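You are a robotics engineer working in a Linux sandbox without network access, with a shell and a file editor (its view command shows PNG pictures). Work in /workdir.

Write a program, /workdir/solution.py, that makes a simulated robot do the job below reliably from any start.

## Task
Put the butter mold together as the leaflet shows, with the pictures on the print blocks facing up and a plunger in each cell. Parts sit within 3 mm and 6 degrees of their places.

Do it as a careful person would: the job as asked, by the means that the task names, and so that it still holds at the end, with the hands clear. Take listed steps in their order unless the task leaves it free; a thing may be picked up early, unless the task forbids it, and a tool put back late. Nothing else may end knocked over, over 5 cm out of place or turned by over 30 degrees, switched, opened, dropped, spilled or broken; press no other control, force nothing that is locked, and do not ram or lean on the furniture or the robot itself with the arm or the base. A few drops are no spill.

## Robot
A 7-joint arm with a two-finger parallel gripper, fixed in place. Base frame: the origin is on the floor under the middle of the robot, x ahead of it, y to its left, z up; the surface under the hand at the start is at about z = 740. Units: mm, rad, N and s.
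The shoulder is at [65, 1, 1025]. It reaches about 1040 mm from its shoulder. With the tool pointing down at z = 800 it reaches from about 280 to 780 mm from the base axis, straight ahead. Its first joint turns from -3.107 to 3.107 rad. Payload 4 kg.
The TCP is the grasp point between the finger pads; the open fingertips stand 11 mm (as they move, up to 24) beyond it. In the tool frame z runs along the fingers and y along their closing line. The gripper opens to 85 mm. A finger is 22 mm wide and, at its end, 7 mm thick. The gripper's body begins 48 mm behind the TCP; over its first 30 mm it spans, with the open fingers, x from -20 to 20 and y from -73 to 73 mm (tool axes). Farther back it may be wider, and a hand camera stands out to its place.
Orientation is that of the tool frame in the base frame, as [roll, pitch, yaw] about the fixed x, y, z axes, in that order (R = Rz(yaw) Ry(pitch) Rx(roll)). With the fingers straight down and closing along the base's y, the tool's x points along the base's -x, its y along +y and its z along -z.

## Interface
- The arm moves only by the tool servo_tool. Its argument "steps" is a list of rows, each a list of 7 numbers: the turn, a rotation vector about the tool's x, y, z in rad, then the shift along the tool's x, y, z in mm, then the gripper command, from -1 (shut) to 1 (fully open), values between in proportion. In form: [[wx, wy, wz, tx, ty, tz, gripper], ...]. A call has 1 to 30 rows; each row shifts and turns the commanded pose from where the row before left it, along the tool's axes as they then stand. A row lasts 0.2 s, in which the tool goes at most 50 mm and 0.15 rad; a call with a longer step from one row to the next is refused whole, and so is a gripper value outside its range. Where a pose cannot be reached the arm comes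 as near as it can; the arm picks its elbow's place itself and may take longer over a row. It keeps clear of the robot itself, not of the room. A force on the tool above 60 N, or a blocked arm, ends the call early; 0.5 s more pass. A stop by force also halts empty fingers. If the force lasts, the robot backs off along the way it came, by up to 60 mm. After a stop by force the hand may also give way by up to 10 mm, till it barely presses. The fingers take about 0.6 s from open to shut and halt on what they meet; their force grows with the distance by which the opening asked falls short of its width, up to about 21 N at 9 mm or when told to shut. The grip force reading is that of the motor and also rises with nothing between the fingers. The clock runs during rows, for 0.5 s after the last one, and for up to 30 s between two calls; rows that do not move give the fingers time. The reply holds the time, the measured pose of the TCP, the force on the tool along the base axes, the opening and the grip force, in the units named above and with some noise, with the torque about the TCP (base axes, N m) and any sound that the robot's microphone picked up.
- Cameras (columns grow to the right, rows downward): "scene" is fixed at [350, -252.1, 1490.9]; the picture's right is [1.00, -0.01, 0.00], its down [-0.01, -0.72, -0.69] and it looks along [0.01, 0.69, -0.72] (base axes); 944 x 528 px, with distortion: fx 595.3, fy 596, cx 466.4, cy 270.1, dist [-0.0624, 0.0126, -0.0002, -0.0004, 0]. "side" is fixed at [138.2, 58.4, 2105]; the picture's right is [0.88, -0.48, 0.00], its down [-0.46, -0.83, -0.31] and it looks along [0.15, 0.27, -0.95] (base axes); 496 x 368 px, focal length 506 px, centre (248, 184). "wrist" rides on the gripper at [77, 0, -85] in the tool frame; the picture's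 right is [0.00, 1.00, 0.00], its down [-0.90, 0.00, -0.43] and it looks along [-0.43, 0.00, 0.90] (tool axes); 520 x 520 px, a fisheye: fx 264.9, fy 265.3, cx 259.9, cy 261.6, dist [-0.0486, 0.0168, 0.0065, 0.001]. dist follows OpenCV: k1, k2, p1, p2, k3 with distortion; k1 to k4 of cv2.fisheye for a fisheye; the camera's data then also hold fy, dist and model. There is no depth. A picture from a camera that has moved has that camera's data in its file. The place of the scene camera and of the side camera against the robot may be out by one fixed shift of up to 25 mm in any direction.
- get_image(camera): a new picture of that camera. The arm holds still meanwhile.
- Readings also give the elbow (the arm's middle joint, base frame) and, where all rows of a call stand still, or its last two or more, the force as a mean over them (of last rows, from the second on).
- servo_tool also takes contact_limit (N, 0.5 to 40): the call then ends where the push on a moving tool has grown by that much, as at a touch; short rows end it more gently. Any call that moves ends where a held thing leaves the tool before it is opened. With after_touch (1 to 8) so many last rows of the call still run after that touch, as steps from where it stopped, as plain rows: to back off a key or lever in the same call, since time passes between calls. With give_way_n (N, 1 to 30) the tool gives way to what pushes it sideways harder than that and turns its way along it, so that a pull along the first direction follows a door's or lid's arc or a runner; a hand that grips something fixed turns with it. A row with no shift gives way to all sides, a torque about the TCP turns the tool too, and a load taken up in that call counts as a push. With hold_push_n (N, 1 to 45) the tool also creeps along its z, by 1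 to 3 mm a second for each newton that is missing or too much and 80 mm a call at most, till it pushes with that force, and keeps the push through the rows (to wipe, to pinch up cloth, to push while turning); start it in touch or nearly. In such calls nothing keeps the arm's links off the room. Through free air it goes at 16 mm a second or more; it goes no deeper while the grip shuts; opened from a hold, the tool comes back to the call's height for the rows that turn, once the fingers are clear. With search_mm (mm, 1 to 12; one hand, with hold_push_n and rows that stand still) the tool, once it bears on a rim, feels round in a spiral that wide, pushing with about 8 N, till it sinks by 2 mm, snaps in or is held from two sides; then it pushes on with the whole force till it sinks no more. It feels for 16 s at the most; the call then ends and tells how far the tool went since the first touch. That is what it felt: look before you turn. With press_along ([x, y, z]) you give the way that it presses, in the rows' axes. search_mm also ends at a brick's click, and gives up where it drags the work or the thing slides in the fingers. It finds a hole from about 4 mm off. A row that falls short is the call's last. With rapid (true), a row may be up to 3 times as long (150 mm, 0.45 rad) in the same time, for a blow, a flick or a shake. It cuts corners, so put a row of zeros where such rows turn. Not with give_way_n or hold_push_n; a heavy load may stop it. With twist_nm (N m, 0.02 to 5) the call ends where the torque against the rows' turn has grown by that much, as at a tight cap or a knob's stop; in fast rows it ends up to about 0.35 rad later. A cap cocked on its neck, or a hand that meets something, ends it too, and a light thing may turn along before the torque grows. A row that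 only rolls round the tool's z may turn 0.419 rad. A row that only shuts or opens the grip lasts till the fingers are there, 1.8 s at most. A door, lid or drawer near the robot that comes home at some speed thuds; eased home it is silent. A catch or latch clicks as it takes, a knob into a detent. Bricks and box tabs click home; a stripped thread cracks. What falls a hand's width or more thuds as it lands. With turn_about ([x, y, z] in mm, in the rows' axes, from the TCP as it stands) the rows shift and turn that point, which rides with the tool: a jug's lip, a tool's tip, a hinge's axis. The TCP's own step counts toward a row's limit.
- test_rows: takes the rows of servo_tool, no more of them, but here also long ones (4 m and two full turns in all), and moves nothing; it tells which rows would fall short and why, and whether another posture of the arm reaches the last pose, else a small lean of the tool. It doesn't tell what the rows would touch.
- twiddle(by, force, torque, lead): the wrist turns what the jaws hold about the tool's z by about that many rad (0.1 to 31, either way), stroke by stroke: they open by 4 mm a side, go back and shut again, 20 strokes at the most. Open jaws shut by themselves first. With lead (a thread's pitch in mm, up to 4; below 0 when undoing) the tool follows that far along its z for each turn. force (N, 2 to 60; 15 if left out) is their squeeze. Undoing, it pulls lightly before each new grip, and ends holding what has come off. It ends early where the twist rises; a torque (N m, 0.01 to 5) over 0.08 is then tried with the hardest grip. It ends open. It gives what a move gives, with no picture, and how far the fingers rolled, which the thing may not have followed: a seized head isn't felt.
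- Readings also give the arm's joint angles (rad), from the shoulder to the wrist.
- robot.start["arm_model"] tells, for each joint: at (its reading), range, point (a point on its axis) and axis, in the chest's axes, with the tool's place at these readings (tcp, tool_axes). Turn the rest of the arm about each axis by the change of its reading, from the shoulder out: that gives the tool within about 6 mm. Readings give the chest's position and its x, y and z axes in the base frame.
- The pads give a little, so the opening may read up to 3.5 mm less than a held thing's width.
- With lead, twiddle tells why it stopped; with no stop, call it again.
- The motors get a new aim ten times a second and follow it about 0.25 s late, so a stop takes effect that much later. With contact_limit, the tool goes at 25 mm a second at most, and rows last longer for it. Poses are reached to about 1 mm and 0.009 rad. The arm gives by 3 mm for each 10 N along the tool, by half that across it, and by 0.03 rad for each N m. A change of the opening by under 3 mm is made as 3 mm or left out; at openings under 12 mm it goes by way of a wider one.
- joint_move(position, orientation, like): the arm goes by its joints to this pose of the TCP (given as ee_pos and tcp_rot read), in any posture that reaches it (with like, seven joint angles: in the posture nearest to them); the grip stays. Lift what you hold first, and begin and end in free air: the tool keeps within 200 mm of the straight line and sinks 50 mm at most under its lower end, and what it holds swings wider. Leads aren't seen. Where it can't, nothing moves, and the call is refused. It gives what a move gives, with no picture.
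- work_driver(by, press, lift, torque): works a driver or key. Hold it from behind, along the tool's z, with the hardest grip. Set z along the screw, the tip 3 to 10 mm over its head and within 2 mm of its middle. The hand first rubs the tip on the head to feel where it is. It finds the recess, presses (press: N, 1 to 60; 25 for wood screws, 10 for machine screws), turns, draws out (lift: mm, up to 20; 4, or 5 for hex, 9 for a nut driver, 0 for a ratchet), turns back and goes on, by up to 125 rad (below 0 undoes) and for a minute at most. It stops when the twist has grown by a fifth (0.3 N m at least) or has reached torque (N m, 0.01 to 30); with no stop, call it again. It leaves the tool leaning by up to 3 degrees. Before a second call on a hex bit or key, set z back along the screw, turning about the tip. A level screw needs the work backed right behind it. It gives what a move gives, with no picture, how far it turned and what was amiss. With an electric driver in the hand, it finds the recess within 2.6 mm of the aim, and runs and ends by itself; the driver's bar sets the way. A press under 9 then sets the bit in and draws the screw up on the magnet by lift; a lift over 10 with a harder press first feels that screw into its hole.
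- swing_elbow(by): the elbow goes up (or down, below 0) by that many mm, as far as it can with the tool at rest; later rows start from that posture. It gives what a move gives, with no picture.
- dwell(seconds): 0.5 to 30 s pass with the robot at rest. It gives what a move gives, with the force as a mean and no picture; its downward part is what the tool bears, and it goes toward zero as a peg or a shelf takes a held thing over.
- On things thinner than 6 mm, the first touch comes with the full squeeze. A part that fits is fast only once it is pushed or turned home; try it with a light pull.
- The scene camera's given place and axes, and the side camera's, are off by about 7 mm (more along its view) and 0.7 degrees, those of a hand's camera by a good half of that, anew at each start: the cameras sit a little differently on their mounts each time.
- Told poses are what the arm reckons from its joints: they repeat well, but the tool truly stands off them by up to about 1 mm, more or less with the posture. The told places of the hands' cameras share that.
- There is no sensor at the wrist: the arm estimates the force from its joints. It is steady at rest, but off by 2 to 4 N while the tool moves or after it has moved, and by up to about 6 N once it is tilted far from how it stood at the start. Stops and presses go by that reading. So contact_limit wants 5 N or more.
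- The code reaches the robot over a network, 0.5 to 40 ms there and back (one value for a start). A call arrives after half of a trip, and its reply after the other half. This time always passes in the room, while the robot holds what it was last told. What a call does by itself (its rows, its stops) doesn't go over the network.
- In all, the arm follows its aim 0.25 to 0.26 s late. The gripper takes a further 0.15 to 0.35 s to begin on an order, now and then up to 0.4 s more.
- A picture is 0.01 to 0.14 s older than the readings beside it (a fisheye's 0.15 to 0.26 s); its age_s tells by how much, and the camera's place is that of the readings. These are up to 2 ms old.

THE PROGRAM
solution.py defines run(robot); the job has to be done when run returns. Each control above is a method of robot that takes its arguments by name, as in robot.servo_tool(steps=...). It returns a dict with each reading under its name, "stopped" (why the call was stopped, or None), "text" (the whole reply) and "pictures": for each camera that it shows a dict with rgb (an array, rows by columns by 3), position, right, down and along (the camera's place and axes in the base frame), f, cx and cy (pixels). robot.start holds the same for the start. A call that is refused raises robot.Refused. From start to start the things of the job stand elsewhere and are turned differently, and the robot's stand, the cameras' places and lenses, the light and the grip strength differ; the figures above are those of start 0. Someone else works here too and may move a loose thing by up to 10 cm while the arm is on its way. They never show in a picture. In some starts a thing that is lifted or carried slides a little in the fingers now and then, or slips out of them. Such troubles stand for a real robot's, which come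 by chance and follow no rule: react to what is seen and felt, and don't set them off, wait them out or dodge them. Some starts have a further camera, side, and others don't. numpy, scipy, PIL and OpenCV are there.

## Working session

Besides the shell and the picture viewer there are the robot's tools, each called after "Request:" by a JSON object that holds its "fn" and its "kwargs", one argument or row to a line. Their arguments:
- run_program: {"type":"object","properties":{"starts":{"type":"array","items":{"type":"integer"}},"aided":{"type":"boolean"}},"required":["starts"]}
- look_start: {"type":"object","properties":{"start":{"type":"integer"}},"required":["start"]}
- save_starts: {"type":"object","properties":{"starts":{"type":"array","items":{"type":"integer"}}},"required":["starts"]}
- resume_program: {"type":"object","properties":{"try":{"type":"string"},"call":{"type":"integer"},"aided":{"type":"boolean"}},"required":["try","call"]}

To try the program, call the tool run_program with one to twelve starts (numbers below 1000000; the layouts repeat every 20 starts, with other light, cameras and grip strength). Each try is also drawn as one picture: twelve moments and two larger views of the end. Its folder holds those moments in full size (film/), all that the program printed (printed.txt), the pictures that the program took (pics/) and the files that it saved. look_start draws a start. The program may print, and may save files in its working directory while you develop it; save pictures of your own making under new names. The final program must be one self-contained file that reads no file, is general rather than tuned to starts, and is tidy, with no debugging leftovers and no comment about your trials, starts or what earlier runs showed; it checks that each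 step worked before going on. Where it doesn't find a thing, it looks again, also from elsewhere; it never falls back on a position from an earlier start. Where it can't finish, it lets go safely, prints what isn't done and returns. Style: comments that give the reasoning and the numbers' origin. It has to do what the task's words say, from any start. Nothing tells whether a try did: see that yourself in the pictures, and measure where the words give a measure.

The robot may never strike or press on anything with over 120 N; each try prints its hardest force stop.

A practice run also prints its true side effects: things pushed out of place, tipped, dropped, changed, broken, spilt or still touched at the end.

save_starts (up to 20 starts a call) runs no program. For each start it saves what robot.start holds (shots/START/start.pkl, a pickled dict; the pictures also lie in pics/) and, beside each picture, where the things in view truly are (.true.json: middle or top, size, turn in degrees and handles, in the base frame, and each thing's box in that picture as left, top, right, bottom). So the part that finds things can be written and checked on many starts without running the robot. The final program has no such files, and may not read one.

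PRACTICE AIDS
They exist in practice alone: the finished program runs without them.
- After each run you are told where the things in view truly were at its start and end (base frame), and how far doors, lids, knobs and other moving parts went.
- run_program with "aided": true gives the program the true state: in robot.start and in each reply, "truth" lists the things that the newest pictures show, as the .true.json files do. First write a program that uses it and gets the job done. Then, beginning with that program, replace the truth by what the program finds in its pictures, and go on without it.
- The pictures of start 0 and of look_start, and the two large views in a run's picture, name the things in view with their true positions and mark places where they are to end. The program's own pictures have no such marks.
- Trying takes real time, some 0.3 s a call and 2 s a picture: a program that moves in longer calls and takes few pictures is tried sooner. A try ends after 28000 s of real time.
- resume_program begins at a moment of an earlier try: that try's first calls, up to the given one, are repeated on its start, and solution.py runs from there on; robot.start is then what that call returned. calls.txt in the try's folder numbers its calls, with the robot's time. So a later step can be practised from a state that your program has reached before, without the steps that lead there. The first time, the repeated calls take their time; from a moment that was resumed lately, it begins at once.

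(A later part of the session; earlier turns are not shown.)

```bash
cd /workdir; cat > solution.py <<'EOF'
import numpy as np, pickle, time
from scipy.spatial.transform import Rotation as Rot
def pose(r): return np.array(r['ee_pos'],float), Rot.from_euler('xyz',r['tcp_rot']).as_matrix()
def down(yaw,tilt=0):
    # yaw: heading of tool -x
    return Rot.from_euler('z',yaw).as_matrix()@np.diag([-1.,1,-1])@Rot.from_euler('y',tilt).as_matrix()
class A:
    def __init__(s,robot): s.r=robot; s.last=robot.start; s.log=[]
    def go(s,p,R,g=1):
        p0,R0=pose(s.last); p=np.array(p,float)
        rv=Rot.from_matrix(R0.T@R).as_rotvec()
        n=int(max(1,np.ceil(np.linalg.norm(p-p0)/45),np.ceil(np.linalg.norm(rv)/0.14)))
        rows=[];Rc=R0
        for i in range(n):
            rows.append(list(rv/n)+list(Rc.T@(p-p0)/n)+[g]); Rc=Rc@Rot.from_rotvec(rv/n).as_matrix()
        t=time.time()
        s.last=s.r.servo_tool(steps=[[float(x) for x in r] for r in rows])
        p1,R1=pose(s.last)
        print('go',n,np.round(p1-p,1),np.round(Rot.from_matrix(R.T@R1).as_rotvec(),3),s.last['stopped'],list(s.last.get('pictures',{})),s.last['time'],round(time.time()-t,2))
    def pic(s,name):
        r=s.r.get_image(camera='wrist')
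        s.log.append((name,r))
        s.last={**s.last,**r}
        if len(s.log)==1: print(r['text'],r.keys())
def run(robot):
    a=A(robot)
    T=robot.start['truth']
    if isinstance(T,dict): print(T.keys()); T=T['things']
    print(len(T))
    g=lambda n:[t for t in T if n in t['name']]
    def look(name,c,yaw,h,tilt=0,back=0):
        R=down(yaw,tilt)
        p=np.array([c[0],c[1],h])+back*np.array([np.cos(yaw),np.sin(yaw),0])
        a.go(p,R); a.pic(name)
    b=g('base')[0]; by=np.radians(b['yaw'])
    look('base',b['centre'],by+np.pi/2,900,0,30)
    print(a.last['text'])
    look('base',b['centre'],by+np.pi/2,830,0,20)
    look('base',b['centre'],by,830,0,20)
    ex=np.array([np.cos(by),np.sin(by),0])
    look('base',np.array(b['centre'])-110*ex,by+np.pi/2,800,0,20)
    look('base',np.array(b['centre'])-110*ex,by,800,0,0)
    look('base',np.array(b['centre'])-110*ex,by,900,0,0)
    bd=g('board'); y=np.radians(bd[0]['yaw'])
    c=np.array(bd[1]['centre']); ex=np.array([np.cos(y),np.sin(y),0])
    look('board',c,y+np.pi/2,900)
    look('board',c,y+np.pi/2,840)
    look('board',c-110*ex,y+np.pi/2,835)
    look('board',c-110*ex,y,835)
    c=np.array(bd[0]['centre'])
    look('board',c-110*ex,y-np.pi/2,835)
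    look('board',c,y-np.pi/2,835)
    d=g('divider')[0]
    look('div',d['centre'],y,835)
    look('div',d['centre'],y-np.pi/2,835)
    look('div',d['centre'],y-np.pi/4,835)
    look('div',d['centre'],y-np.pi/4,950)
    c=g('clamp')[1]; y=np.radians(c['yaw'])-np.pi
    look('clamp',c['centre'],y,950)
    look('clamp',c['centre'],y,835)
    look('clamp',c['centre'],y+np.pi/2,835)
    c=g('clamp')[0]; y=np.radians(c['yaw'])
    look('clamp',c['centre'],y,835,0,-20)
    c=g('plunger')[0]; y=np.radians(c['yaw'])
    look('pl',c['centre'],y,840)
    look('pl',c['centre'],y+np.pi/2,840)
    pickle.dump(a.log,open('log.pkl','wb'))
EOF
```

```text
(no output)
```

Request:
{"fn": "run_program", "kwargs": {
  "starts": [0],
  "aided": true
}}

```text
start 0: the program ran to its end; ended at 52 s after 44 calls; force stops 0; side effects: none; picture: runs/002_start0/film.png
truly, at the start (base frame, mm): marble mold base middle [281.0, 454.0, 752.0], turned 1.0 degrees; print block middle [360.0, 209.0, 754.0], turned -42.0 degrees; print block middle [408.0, 261.0, 754.0], turned -42.0 degrees; print block middle [455.0, 312.0, 754.0], turned -42.0 degrees; print block middle [674.0, 396.0, 750.0], turned 118.0 degrees; grooved side board middle [-9.0, 739.0, 775.0], turned 45.0 degrees; grooved side board middle [33.0, 697.0, 775.0], turned 45.0 degrees; mold divider middle [13.0, 562.0, 777.0], turned 45.0 degrees; mold divider middle [52.0, 601.0, 777.0], turned 45.0 degrees; mold divider middle [90.0, 640.0, 777.0], turned 45.0 degrees; mold divider middle [129.0, 680.0, 777.0], turned 45.0 degrees; mold divider middle [168.0, 719.0, 777.0], turned 45.0 degrees; mold clamp middle [655.0, 303.0, 767.0], turned -134.0 degrees; mold clamp middle [568.0, 228.0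, 771.0], turned 164.0 degrees; butter plunger middle [418.0, 156.0, 780.0], turned -42.0 degrees; butter plunger middle [471.0, 235.0, 780.0], turned -155.0 degrees
truly, at the end (base frame, mm): marble mold base middle [281.0, 454.0, 752.0], turned 1.0 degrees; print block middle [360.0, 209.0, 754.0], turned -42.0 degrees; print block middle [408.0, 261.0, 754.0], turned -42.0 degrees; print block middle [455.0, 312.0, 754.0], turned -42.0 degrees; print block middle [674.0, 396.0, 750.0], turned 118.0 degrees; grooved side board middle [-9.0, 739.0, 775.0], turned 45.0 degrees; grooved side board middle [33.0, 697.0, 775.0], turned 45.0 degrees; mold divider middle [13.0, 562.0, 777.0], turned 45.0 degrees; mold divider middle [52.0, 601.0, 777.0], turned 45.0 degrees; mold divider middle [90.0, 640.0, 777.0], turned 45.0 degrees; mold divider middle [129.0, 680.0, 777.0], turned 45.0 degrees; mold divider middle [168.0, 719.0, 777.0], turned 45.0 degrees; mold clamp middle [655.0, 303.0, 767.0], turned -134.0 degrees; mold clamp middle [568.0, 228.0, 771.0], turned 164.0 degrees; butter plunger middle [418.0, 156.0, 780.0], turned -42.0 degrees; butter plunger middle [471.0, 235.0, 780.0], turned -155.0 degrees
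16
go 12 [ 0.3 -0.4  0.3] [-0.004 -0.002 -0.001] None [] 3.1 0.66
taken dict_keys(['stopped', 'text', 'taken', 'truth', 'pictures'])
taken
go 2 [-0.7 -0.2 -0.4] [ 0.006  0.005 -0.002] None [] 4.2 0.23
go 12 [ 0.3 -0.3 -0.1] [-0.004 -0.     0.004] None [] 7.3 0.61
go 12 [ 0.   0.2 -0.8] [-0.004 -0.002 -0.   ] None [] 10.3 0.57
go 12 [0.1 0.3 1.3] [ 0.002 -0.006  0.006] None [] 13.2 0.59
go 3 [ 0.6 -0.7  0.1] [-0.004  0.002 -0.   ] None [] 14.6 0.27
go 17 [ 22.7 -42.2  -1.7] [-0.006  0.001  0.391] None [] 18.9 1.05
go 3 [ 21.7 -41.6  58. ] [-0.004  0.002  0.391] None [] 19.8 0.19
go 3 [80.9 28.1 49.7] [-0.003 -0.003  0.316] None [] 20.6 0.2
go 9 [ 0.1 -0.5 -0.1] [ 0.002 -0.004  0.004] None [] 22.9 0.5
go 12 [-0.6 -0.1 -0.8] [ 0.007 -0.001 -0.002] None [] 25.9 0.59
go 3 [-16.1 -17.    0.2] [-0.007  0.002 -0.004] None [] 27.5 0.41
go 12 [-0.3  0.3  0.2] [-0.004  0.002 -0.002] None [] 30.6 0.64
go 12 [-0.3  0.2 -0.1] [ 0.002 -0.002  0.002] None [] 33.7 0.64
go 6 [ 0.7  0.1 -0.3] [-0.002  0.002 -0.002] None [] 35.4 0.4
go 3 [-0.6 -0.2  0.6] [-0.002  0.002  0.   ] None [] 36.6 0.27
go 15 [-0.3 -2.1  2.5] [-0.004  0.005  0.003] None [] 40.1 0.74
go 3 [ 0.6  0.7 -0.7] [ 0.005 -0.01   0.003] None [] 41.3 0.27
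go 12 [-1.  -0.6  0. ] [0.003 0.002 0.108] None [] 44.5 0.74
go 20 [-101.7  -90.1    0.4] [-0.003  0.006  2.763] None [] 45.3 0.23
go 14 [-1.3 -0.3 -0.8] [-0.005 -0.002 -0.001] None [] 48.6 0.66
go 12 [0.7 0.1 0.9] [-0.004 -0.002  0.   ] None [] 51.6 0.59
```

```bash
cd /workdir; ls runs/002_start0 runs/002_start0/pics | head -30; cat runs/002_start0/calls.txt | cut -c1-250 | head -20; python3 -c "
import pickle,cv2,numpy as np
L=pickle.load(open('runs/002_start0/log.pkl','rb'))
ims=[cv2.resize(r['pictures']['wrist']['rgb'][:,:,::-1],None,fx=1.25,fy=1.25,interpolation=cv2.INTER_CUBIC) for n,r in L]
print(len(ims))
while len(ims)%6: ims.append(ims[0]*0)
for k in range(len(ims)//6):
    a=ims[6*k:6*k+6]
    cv2.imwrite(f'v/e{k}.png',np.vstack([np.hstack(a[:3]),np.hstack(a[3:])]))
print({k:v for k,v in L[0][1]['pictures']['wrist'].items() if k!='rgb'}); print(L[0][1]['truth'][:2], L[0][1]['taken'])
"
```

```text
runs/002_start0:
calls.txt
film
film.png
log.pkl
pics
printed.txt
solution.py

runs/002_start0/pics:
000_scene.json
000_scene.png
000_side.json
000_side.png
000_wrist.json
000_wrist.png
002_wrist.json
002_wrist.png
004_wrist.json
004_wrist.png
007_wrist.json
007_wrist.png
009_wrist.json
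009_wrist.png
012_wrist.json
012_wrist.png
014_wrist.json
014_wrist.png
017_wrist.json
017_wrist.png
1 3.1 s servo_tool
2 3.1 s get_image
3 4.2 s servo_tool
4 4.2 s get_image
5 7.3 s servo_tool
6 7.3 s get_image
7 10.3 s servo_tool
8 10.3 s get_image
9 13.2 s servo_tool
10 13.3 s get_image
11 14.6 s servo_tool
12 14.6 s get_image
13 18.9 s servo_tool
14 18.9 s get_image
15 19.8 s servo_tool
16 19.8 s get_image
17 20.6 s servo_tool
18 20.6 s get_image
19 22.9 s servo_tool
20 22.9 s get_image
22
{'position': array([284. , 406.9, 984.6]), 'right': array([-0.9998, -0.0193,  0.0024]), 'down': array([-0.0163,  0.9016,  0.4323]), 'along': array([-0.0104,  0.4322, -0.9017]), 'f': 264.9, 'cx': 259.9, 'cy': 261.6, 'fy': 265.3, 'dist': array([-0.0486,  0.0168,  0.0065,  0.001 ]), 'model': 'fisheye', 'age_s': 0.222}
[{'name': 'marble mold base', 'centre': [281.0, 454.0, 752.0], 'size': [316.0, 116.0, 24.0], 'yaw': 1.0, 'tilt': 0, 'foot_top_z': [740.0, 764.0]}, {'name': 'print block', 'centre': [360.0, 209.0, 754.0], 'size': [42.0, 42.0, 20.0], 'yaw': -42.0, 'tilt': 0, 'foot_top_z': [744.0, 764.0]}] 
```

View /workdir/v/e0.png

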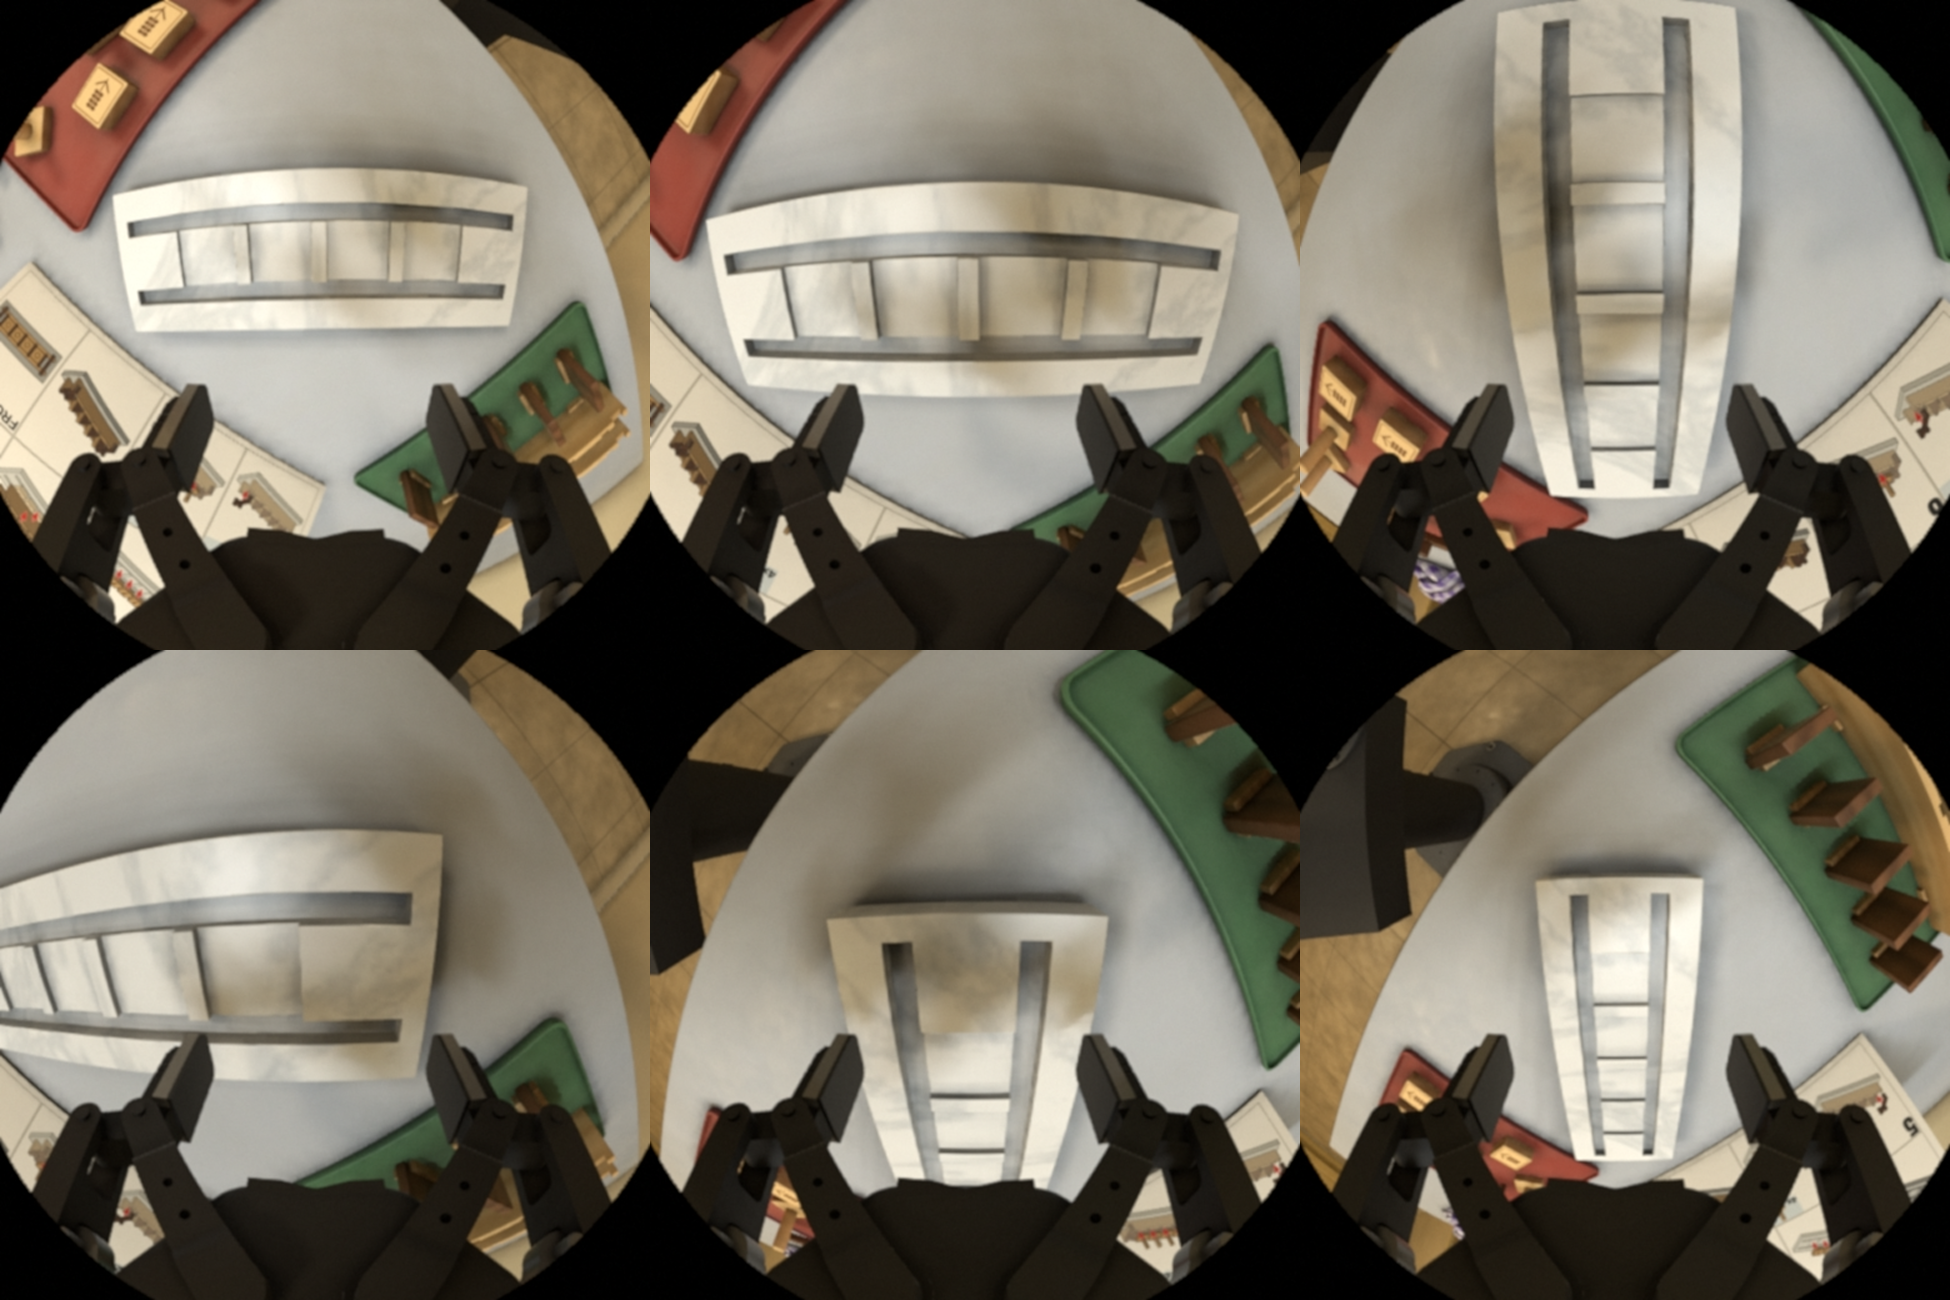

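View /workdir/v/e1.png

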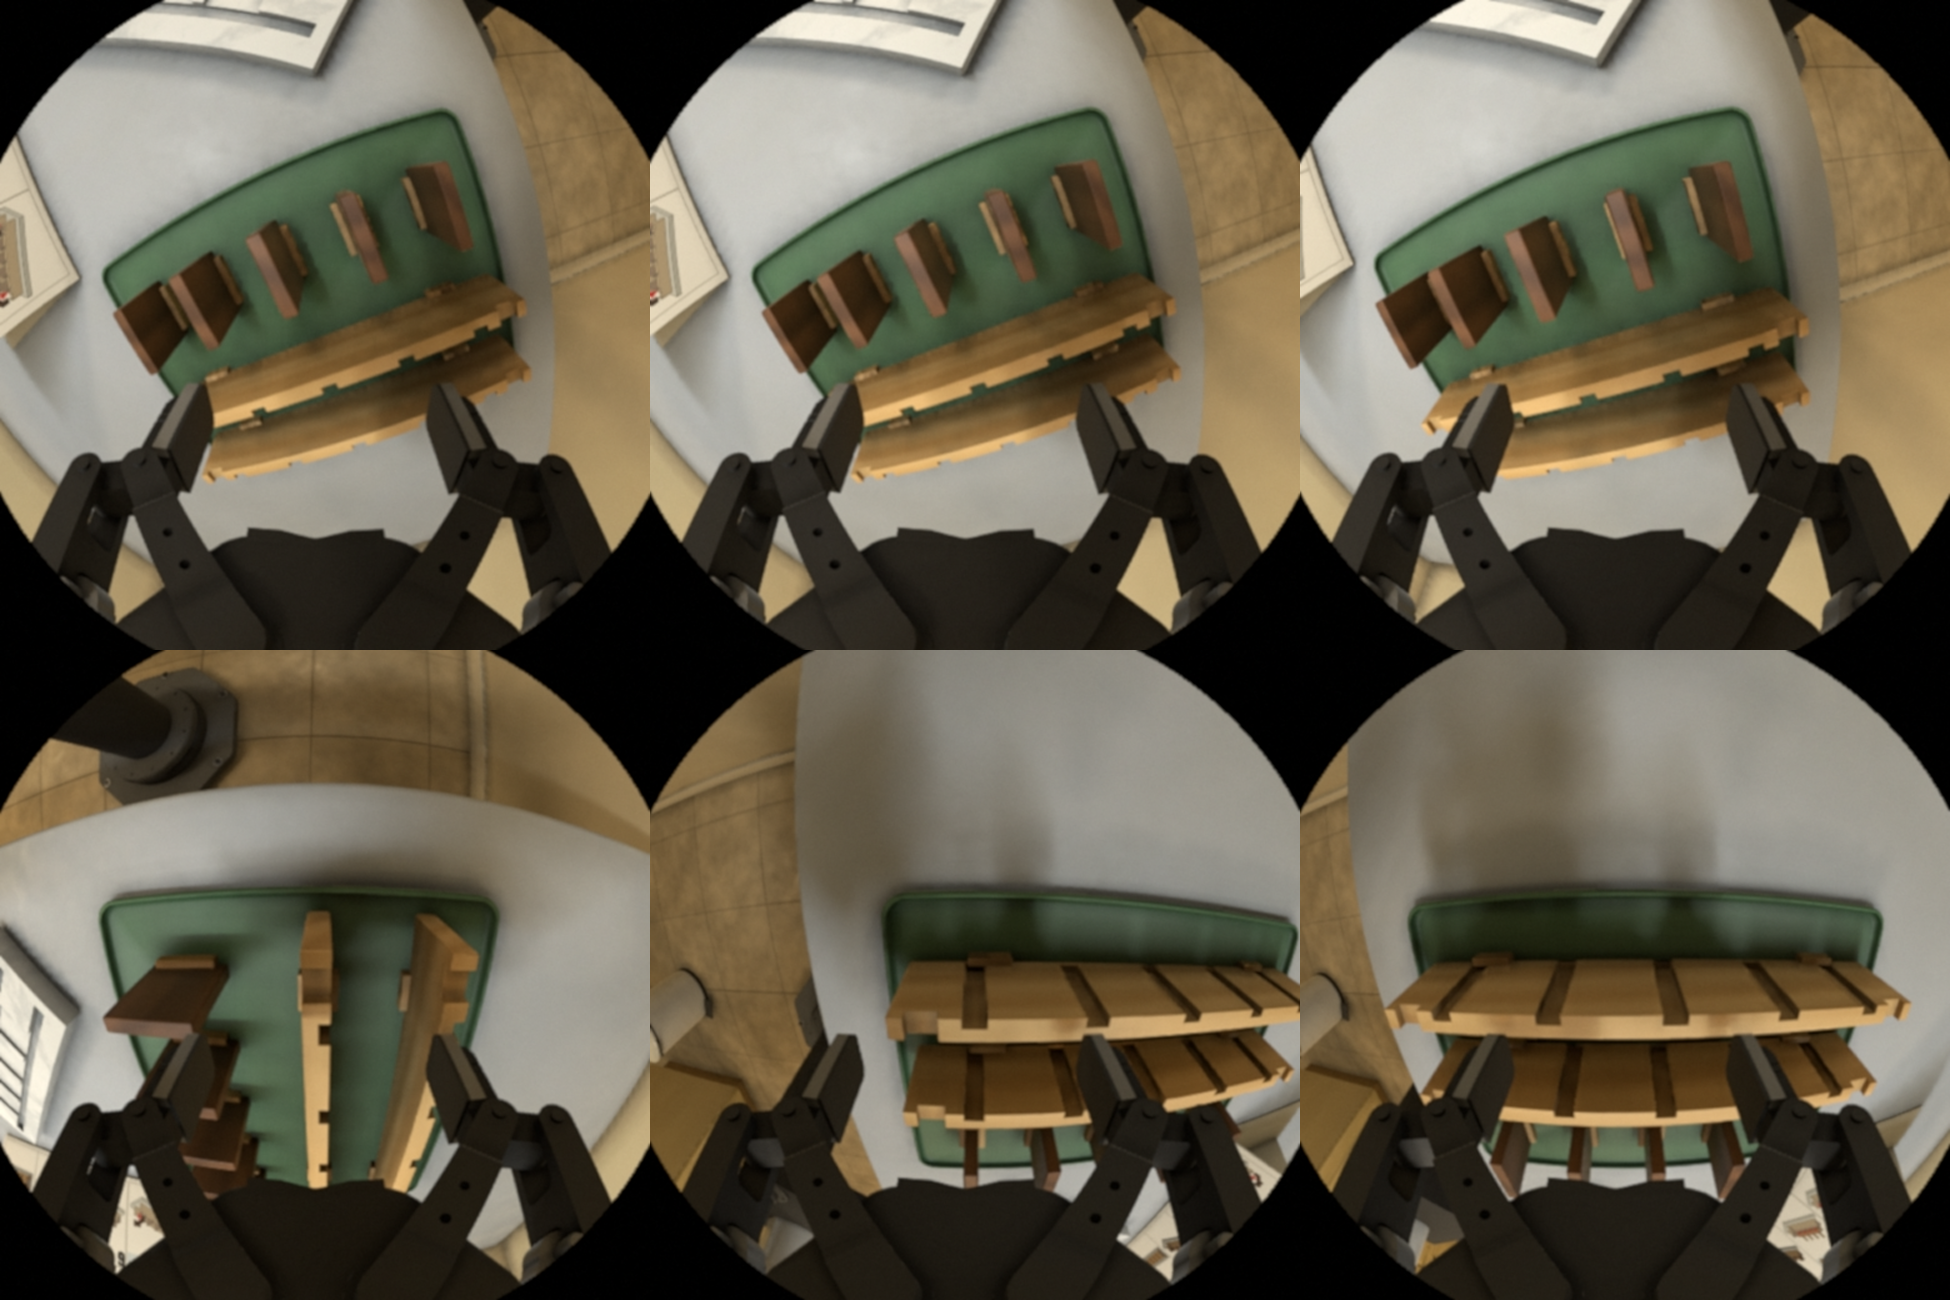

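View /workdir/v/e2.png

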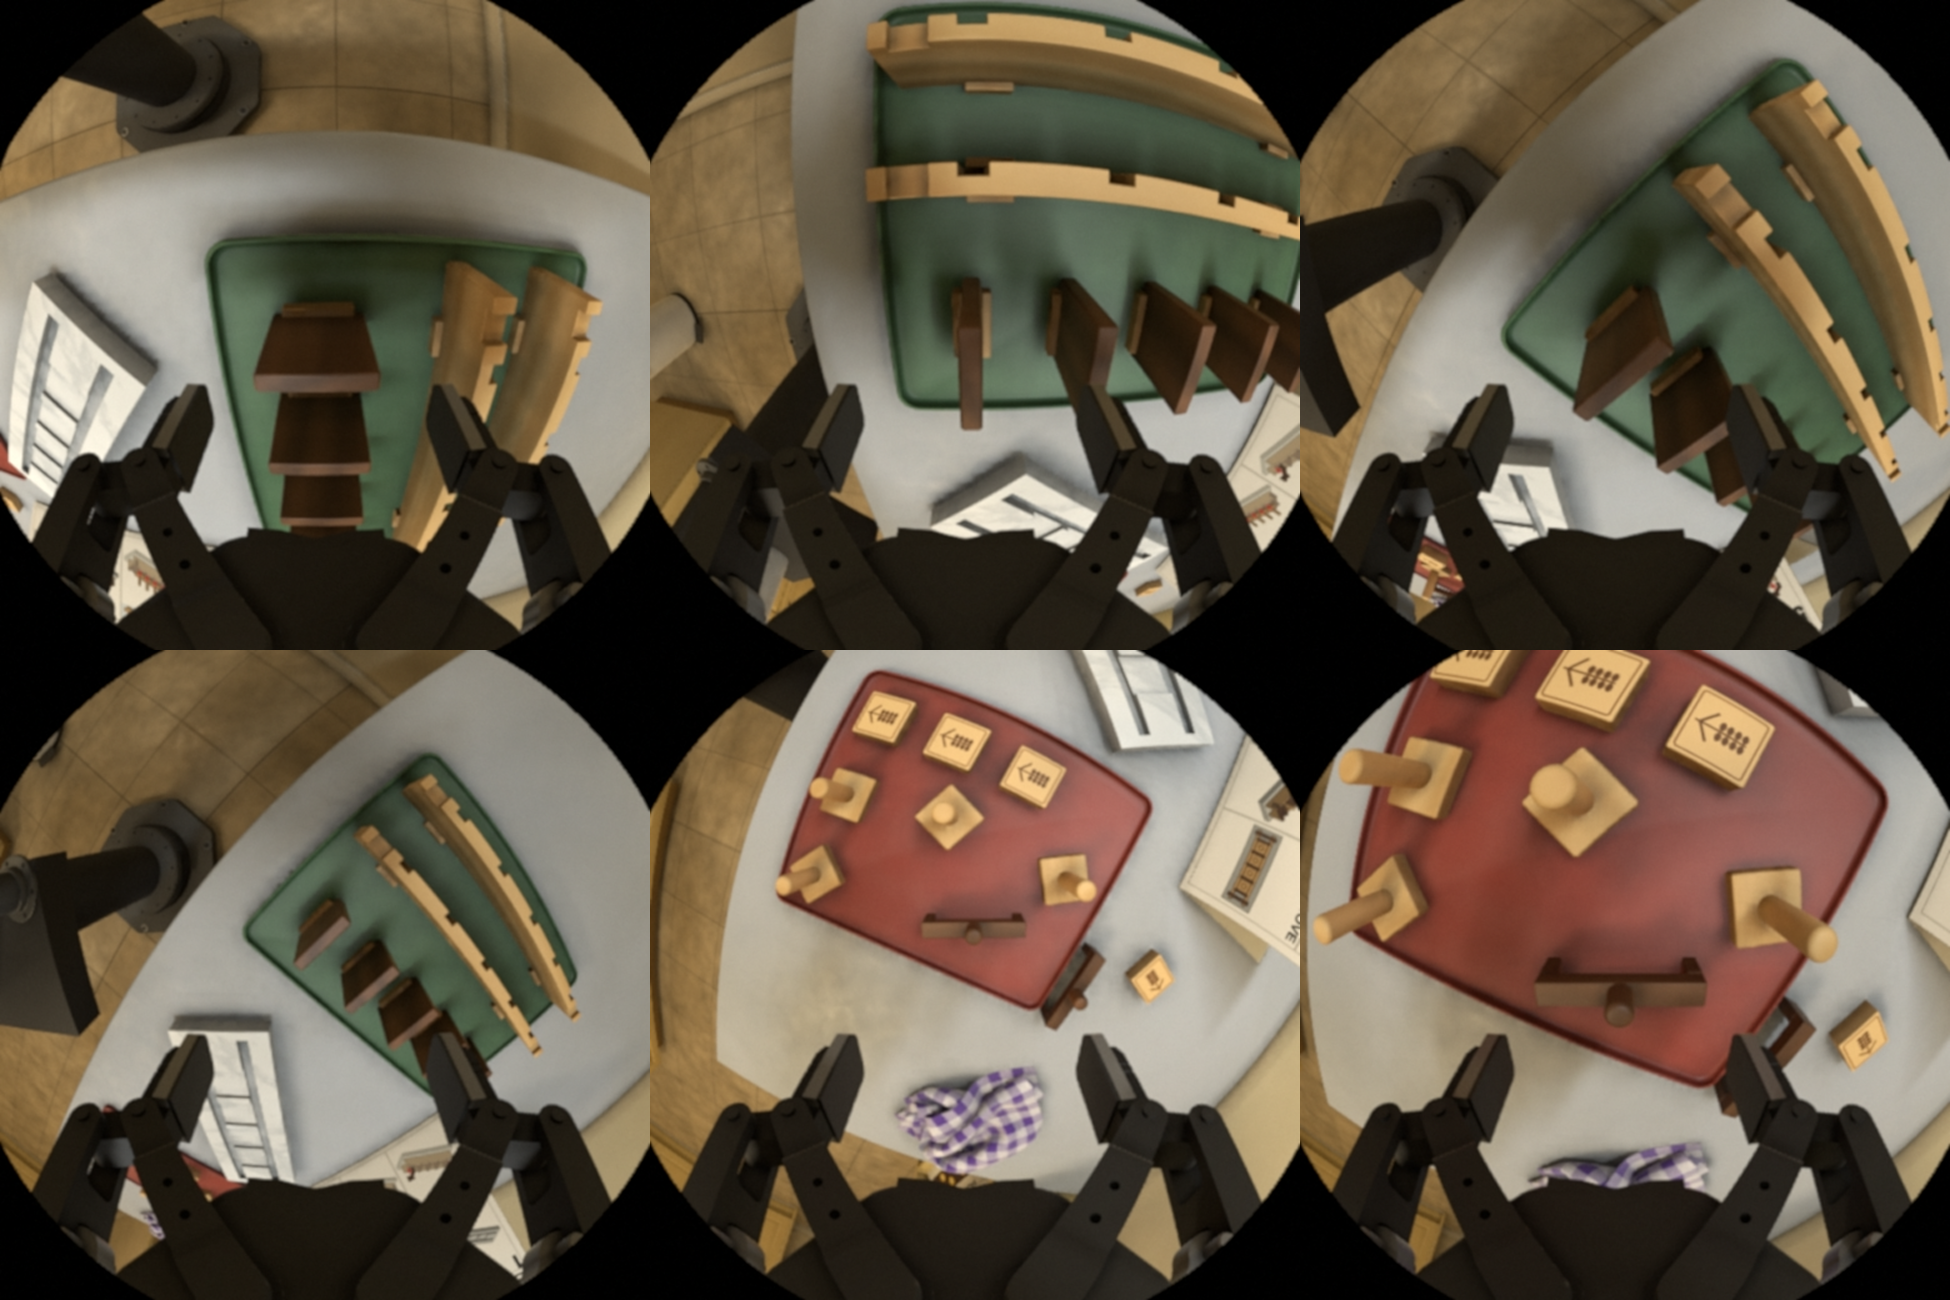

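```bash
cd /workdir; python3 -c "
import cv2
im=cv2.imread('v/e3.png'); import numpy as np
cv2.imwrite('v/t.png',np.hstack([im[:650,:650],im[:650,1300:],im[650:,:650]]))"
```

```text
(no output)
```

View /workdir/v/t.png

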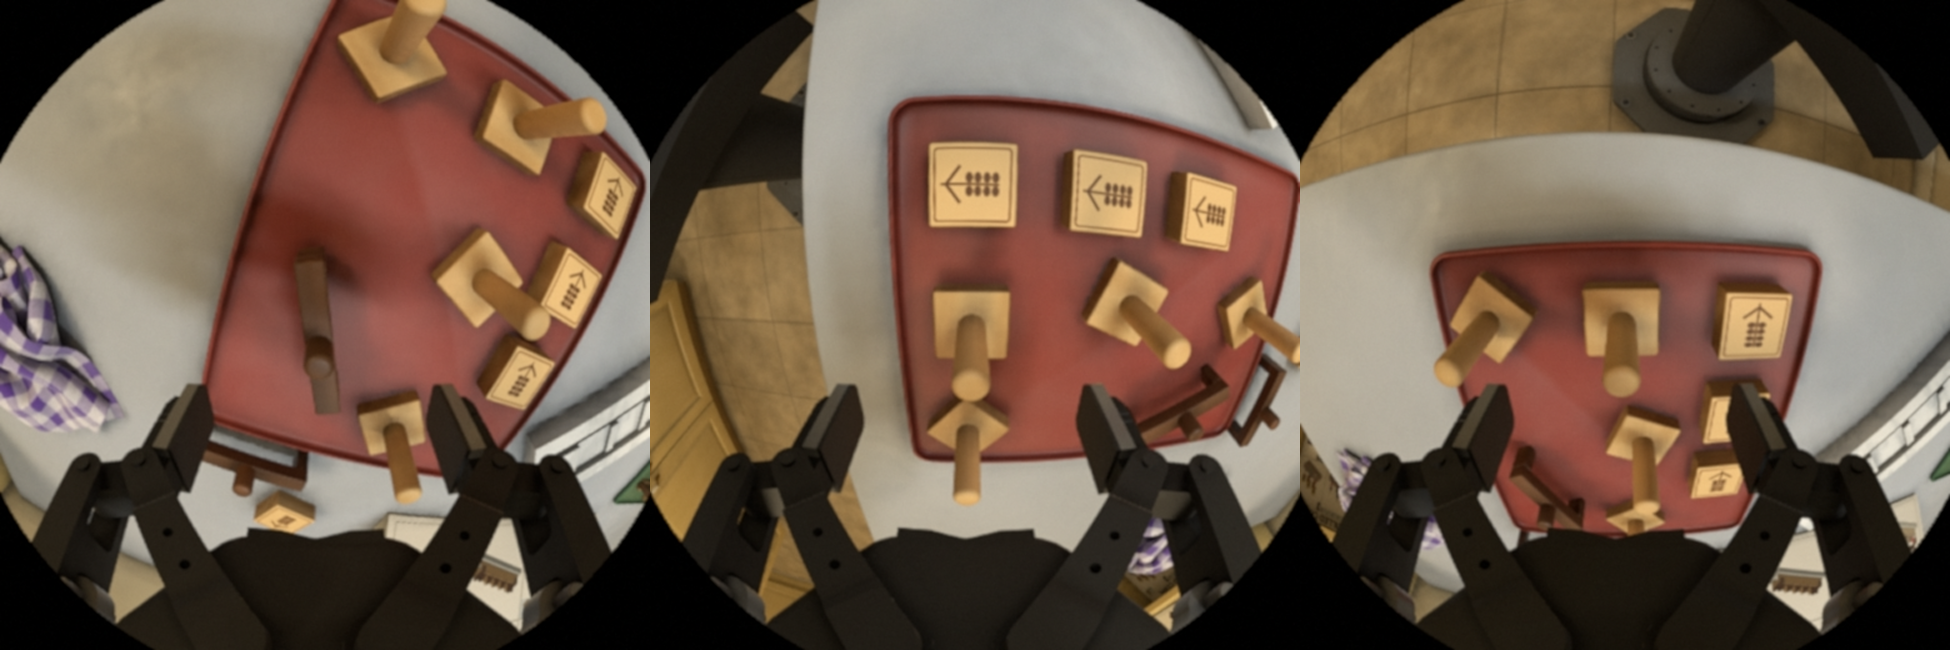

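View /workdir/runs/002_start0/film.png

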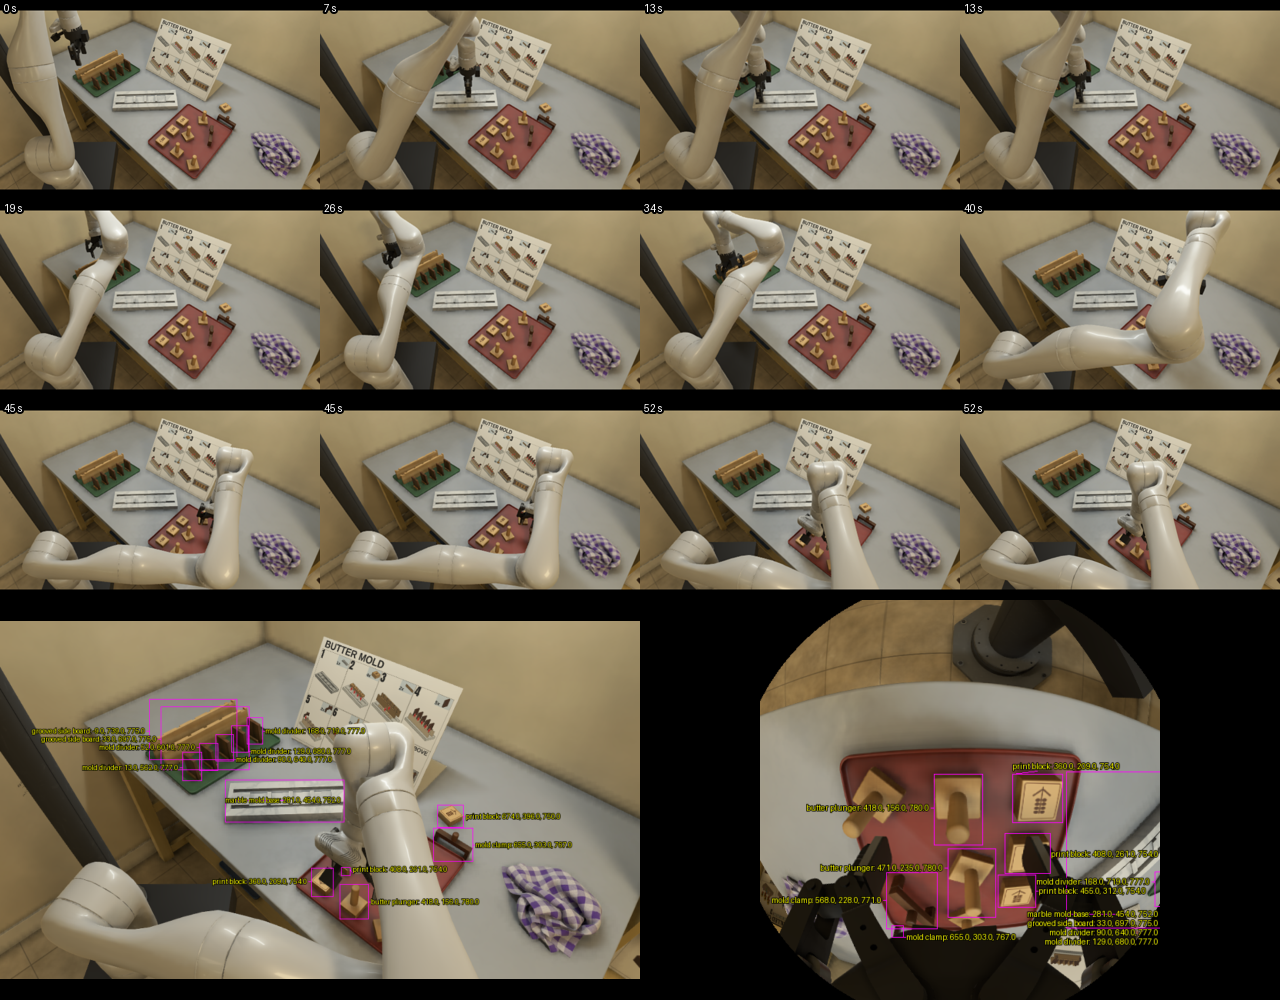

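```bash
cd /workdir; mkdir -p dev; cat > dev/g.py <<'EOF'
import numpy as np, cv2, pickle
from scipy.spatial.transform import Rotation as Rot
def camT(p):
    R=np.array([p['right'],p['down'],p['along']],float).T
    U,_,V=np.linalg.svd(R); return U@V, np.array(p['position'],float)
def proj(p,X,Rt=None):
    R,t=Rt or camT(p)
    c=(np.asarray(X,float)-t)@R
    r=np.hypot(c[...,0],c[...,1])+1e-9
    if p.get('model')=='fisheye':
        th=np.arctan2(r,c[...,2]); k=p['dist']; t2=th*th
        s=th*(1+t2*(k[0]+t2*(k[1]+t2*(k[2]+t2*k[3]))))/r
    else:
        k=p.get('dist',np.zeros(5)); r2=(r/c[...,2])**2
        s=(1+k[0]*r2+k[1]*r2*r2)/c[...,2]
    return np.stack([p['cx']+p['f']*s*c[...,0],p['cy']+p.get('fy',p['f'])*s*c[...,1]],-1)
def ortho(p,o,ex,ey,w,h,res,Rt=None):
    u=(np.arange(int(w/res))+.5)*res-w/2; v=-((np.arange(int(h/res))+.5)*res-h/2)
    X=np.array(o)+u[None,:,None]*np.array(ex)+v[:,None,None]*np.array(ey)
    uv=proj(p,X,Rt).astype(np.float32)
    return cv2.remap(np.ascontiguousarray(p['rgb'][:,:,::-1]),uv[...,0],uv[...,1],cv2.INTER_CUBIC)
def grid(im,w,h,res,step=10):
    im=im.copy()
    for x in np.arange(-int(w/2/step)*step,w/2,step):
        c=int((x+w/2)/res); cv2.line(im,(c,0),(c,8),(0,0,255),1); 
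        if x%(2*step)==0: cv2.putText(im,'%d'%x,(c-8,20),0,0.35,(0,0,255))
    for y in np.arange(-int(h/2/step)*step,h/2,step):
        c=int((h/2-y)/res); cv2.line(im,(0,c),(8,c),(0,0,255),1); cv2.putText(im,'%d'%y,(10,c+4),0,0.35,(0,0,255))
    return im
EOF
python3 -c "
import sys; sys.path.insert(0,'dev')
from g import *
L=pickle.load(open('runs/002_start0/log.pkl','rb'))
y=np.radians(1); ex=[np.cos(y),np.sin(y),0]; ey=[-np.sin(y),np.cos(y),0]
ims=[grid(ortho(L[i][1]['pictures']['wrist'],[281,454,764],ex,ey,340,130,0.25),340,130,0.25) for i in (1,2,3)]
cv2.imwrite('v/t.png',np.vstack(ims))
"
```

```text
(no output)
```

View /workdir/v/t.png

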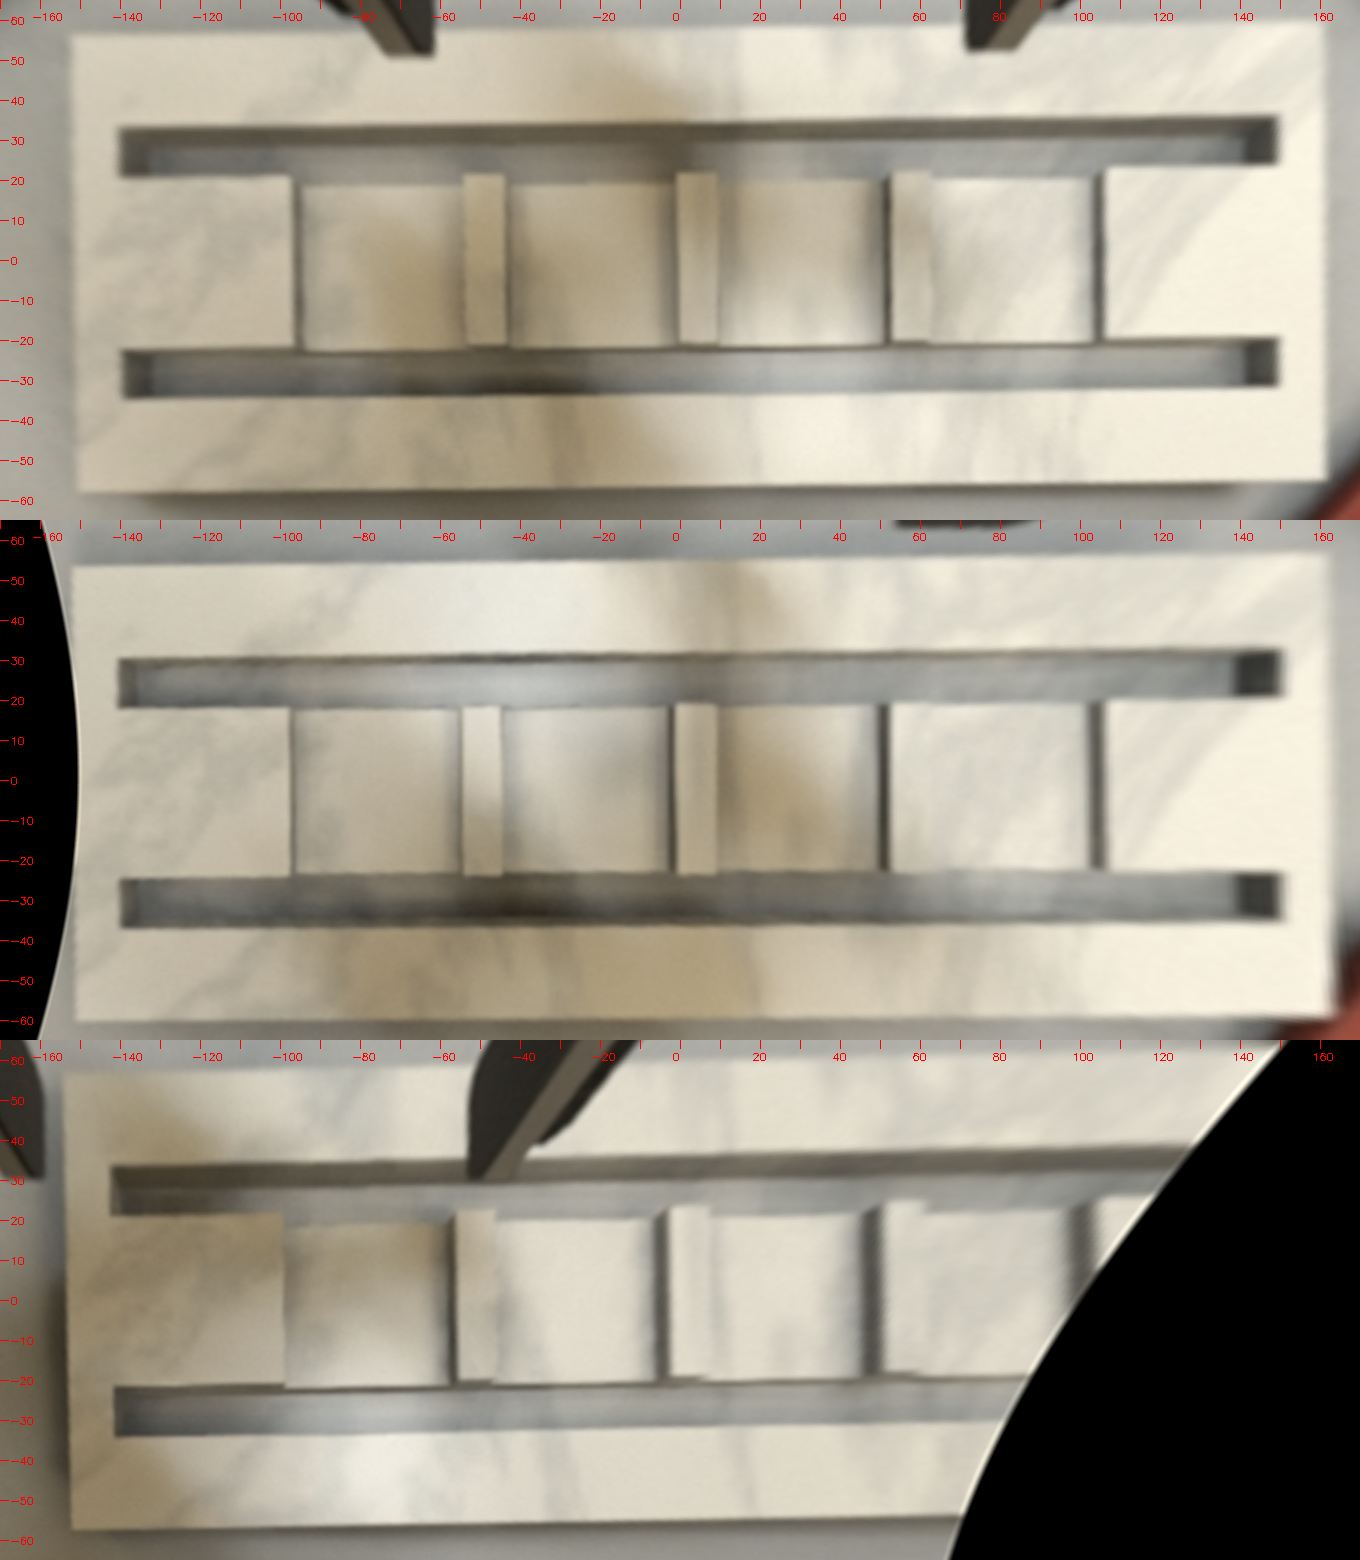

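```bash
cd /workdir; cat > solution.py <<'EOF'
import numpy as np, pickle, time
from scipy.spatial.transform import Rotation as Rot
np.set_printoptions(precision=4,suppress=True,linewidth=200)
def pose(r): return np.array(r['ee_pos'],float), Rot.from_euler('xyz',r['tcp_rot']).as_matrix()
def down(yaw,tilt=0):
    return Rot.from_euler('z',yaw).as_matrix()@np.diag([-1.,1,-1])@Rot.from_euler('y',tilt).as_matrix()
def run(robot):
    st={'r':robot.start}; log=[]
    p_ref=np.array([250,330,900.]); R_ref=down(np.pi)
    def show(tag):
        r=st['r']; p,R=pose(r)
        print(tag,'t',r['time'],(p-p_ref)@R_ref,1000*Rot.from_matrix(R_ref.T@R).as_rotvec().round(4),'F',r['force'],'w',r['gripper_width'],r['grip_force'],r['stopped'])
    def rows(rs,tag,**k):
        st['r']=robot.servo_tool(steps=[[float(x) for x in r] for r in rs],**k); show(tag)
    def pic(n): log.append((n,robot.get_image(camera='wrist'),st['r']))
    st['r']=robot.joint_move(position=list(p_ref),orientation=list(Rot.from_matrix(R_ref).as_euler('xyz')),like=[1.0,0.5,0,1.4,0,1.2,-1.0]); show('jm'); print(st['r']['text'])
    for i in range(3): rows([[0]*6+[1]],'zero')
    for ax in (3,4,5):
        for i in range(6):
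            r=[0]*6+[1]; r[ax]=0.25; rows([r],'+%d'%ax)
        for i in range(3):
            r=[0]*6+[1]; r[ax]=-0.5; rows([r],'-%d'%ax)
    for i in range(4): rows([[0,0,0.002,0,0,0,1]],'rz')
    for i in range(2): rows([[0,0,-0.004,0,0,0,1]],'-rz')
    for i in range(2): rows([[0,0.004,0,0,0,0,1]],'ry')
    rows([[0,-0.008,0,0,0,0,1]],'-ry')
    for i in range(3):
        rows([[0,0,0,0,0,20,1]],'down20'); rows([[0]*6+[1]]*3,'zero'); rows([[0,0,0,0,0,-20,1]],'up20')
    for i in range(2):
        rows([[0,0,0,0,0,2,1]]*10,'down20s'); rows([[0,0,0,0,0,-2,1]]*10,'up20s')
    rows([[0,0,0,0,0,40,1]]*2,'d')
    for g in (1,0.5,0,-0.4,-0.7,-1):
        rows([[0]*6+[g]],'grip%.1f'%g); pic('g')
    for g in (-1,0,1):
        rows([[0]*6+[g]],'grip%.1f'%g)
        rows([[0,0,0,0,0,40,g]],'d')
        rows([[0,0,0,0,0,4,g]]*12,'touch',contact_limit=6); print(st['r']['text'])
        rows([[0]*6+[g]]*3,'zero')
        p,R=pose(st['r'])
        rows([[0,0,0,0,0,-(820-p[2])/2,g]]*2,'up')
    pickle.dump(log,open('log.pkl','wb'))
EOF
```

```text
(no output)
```

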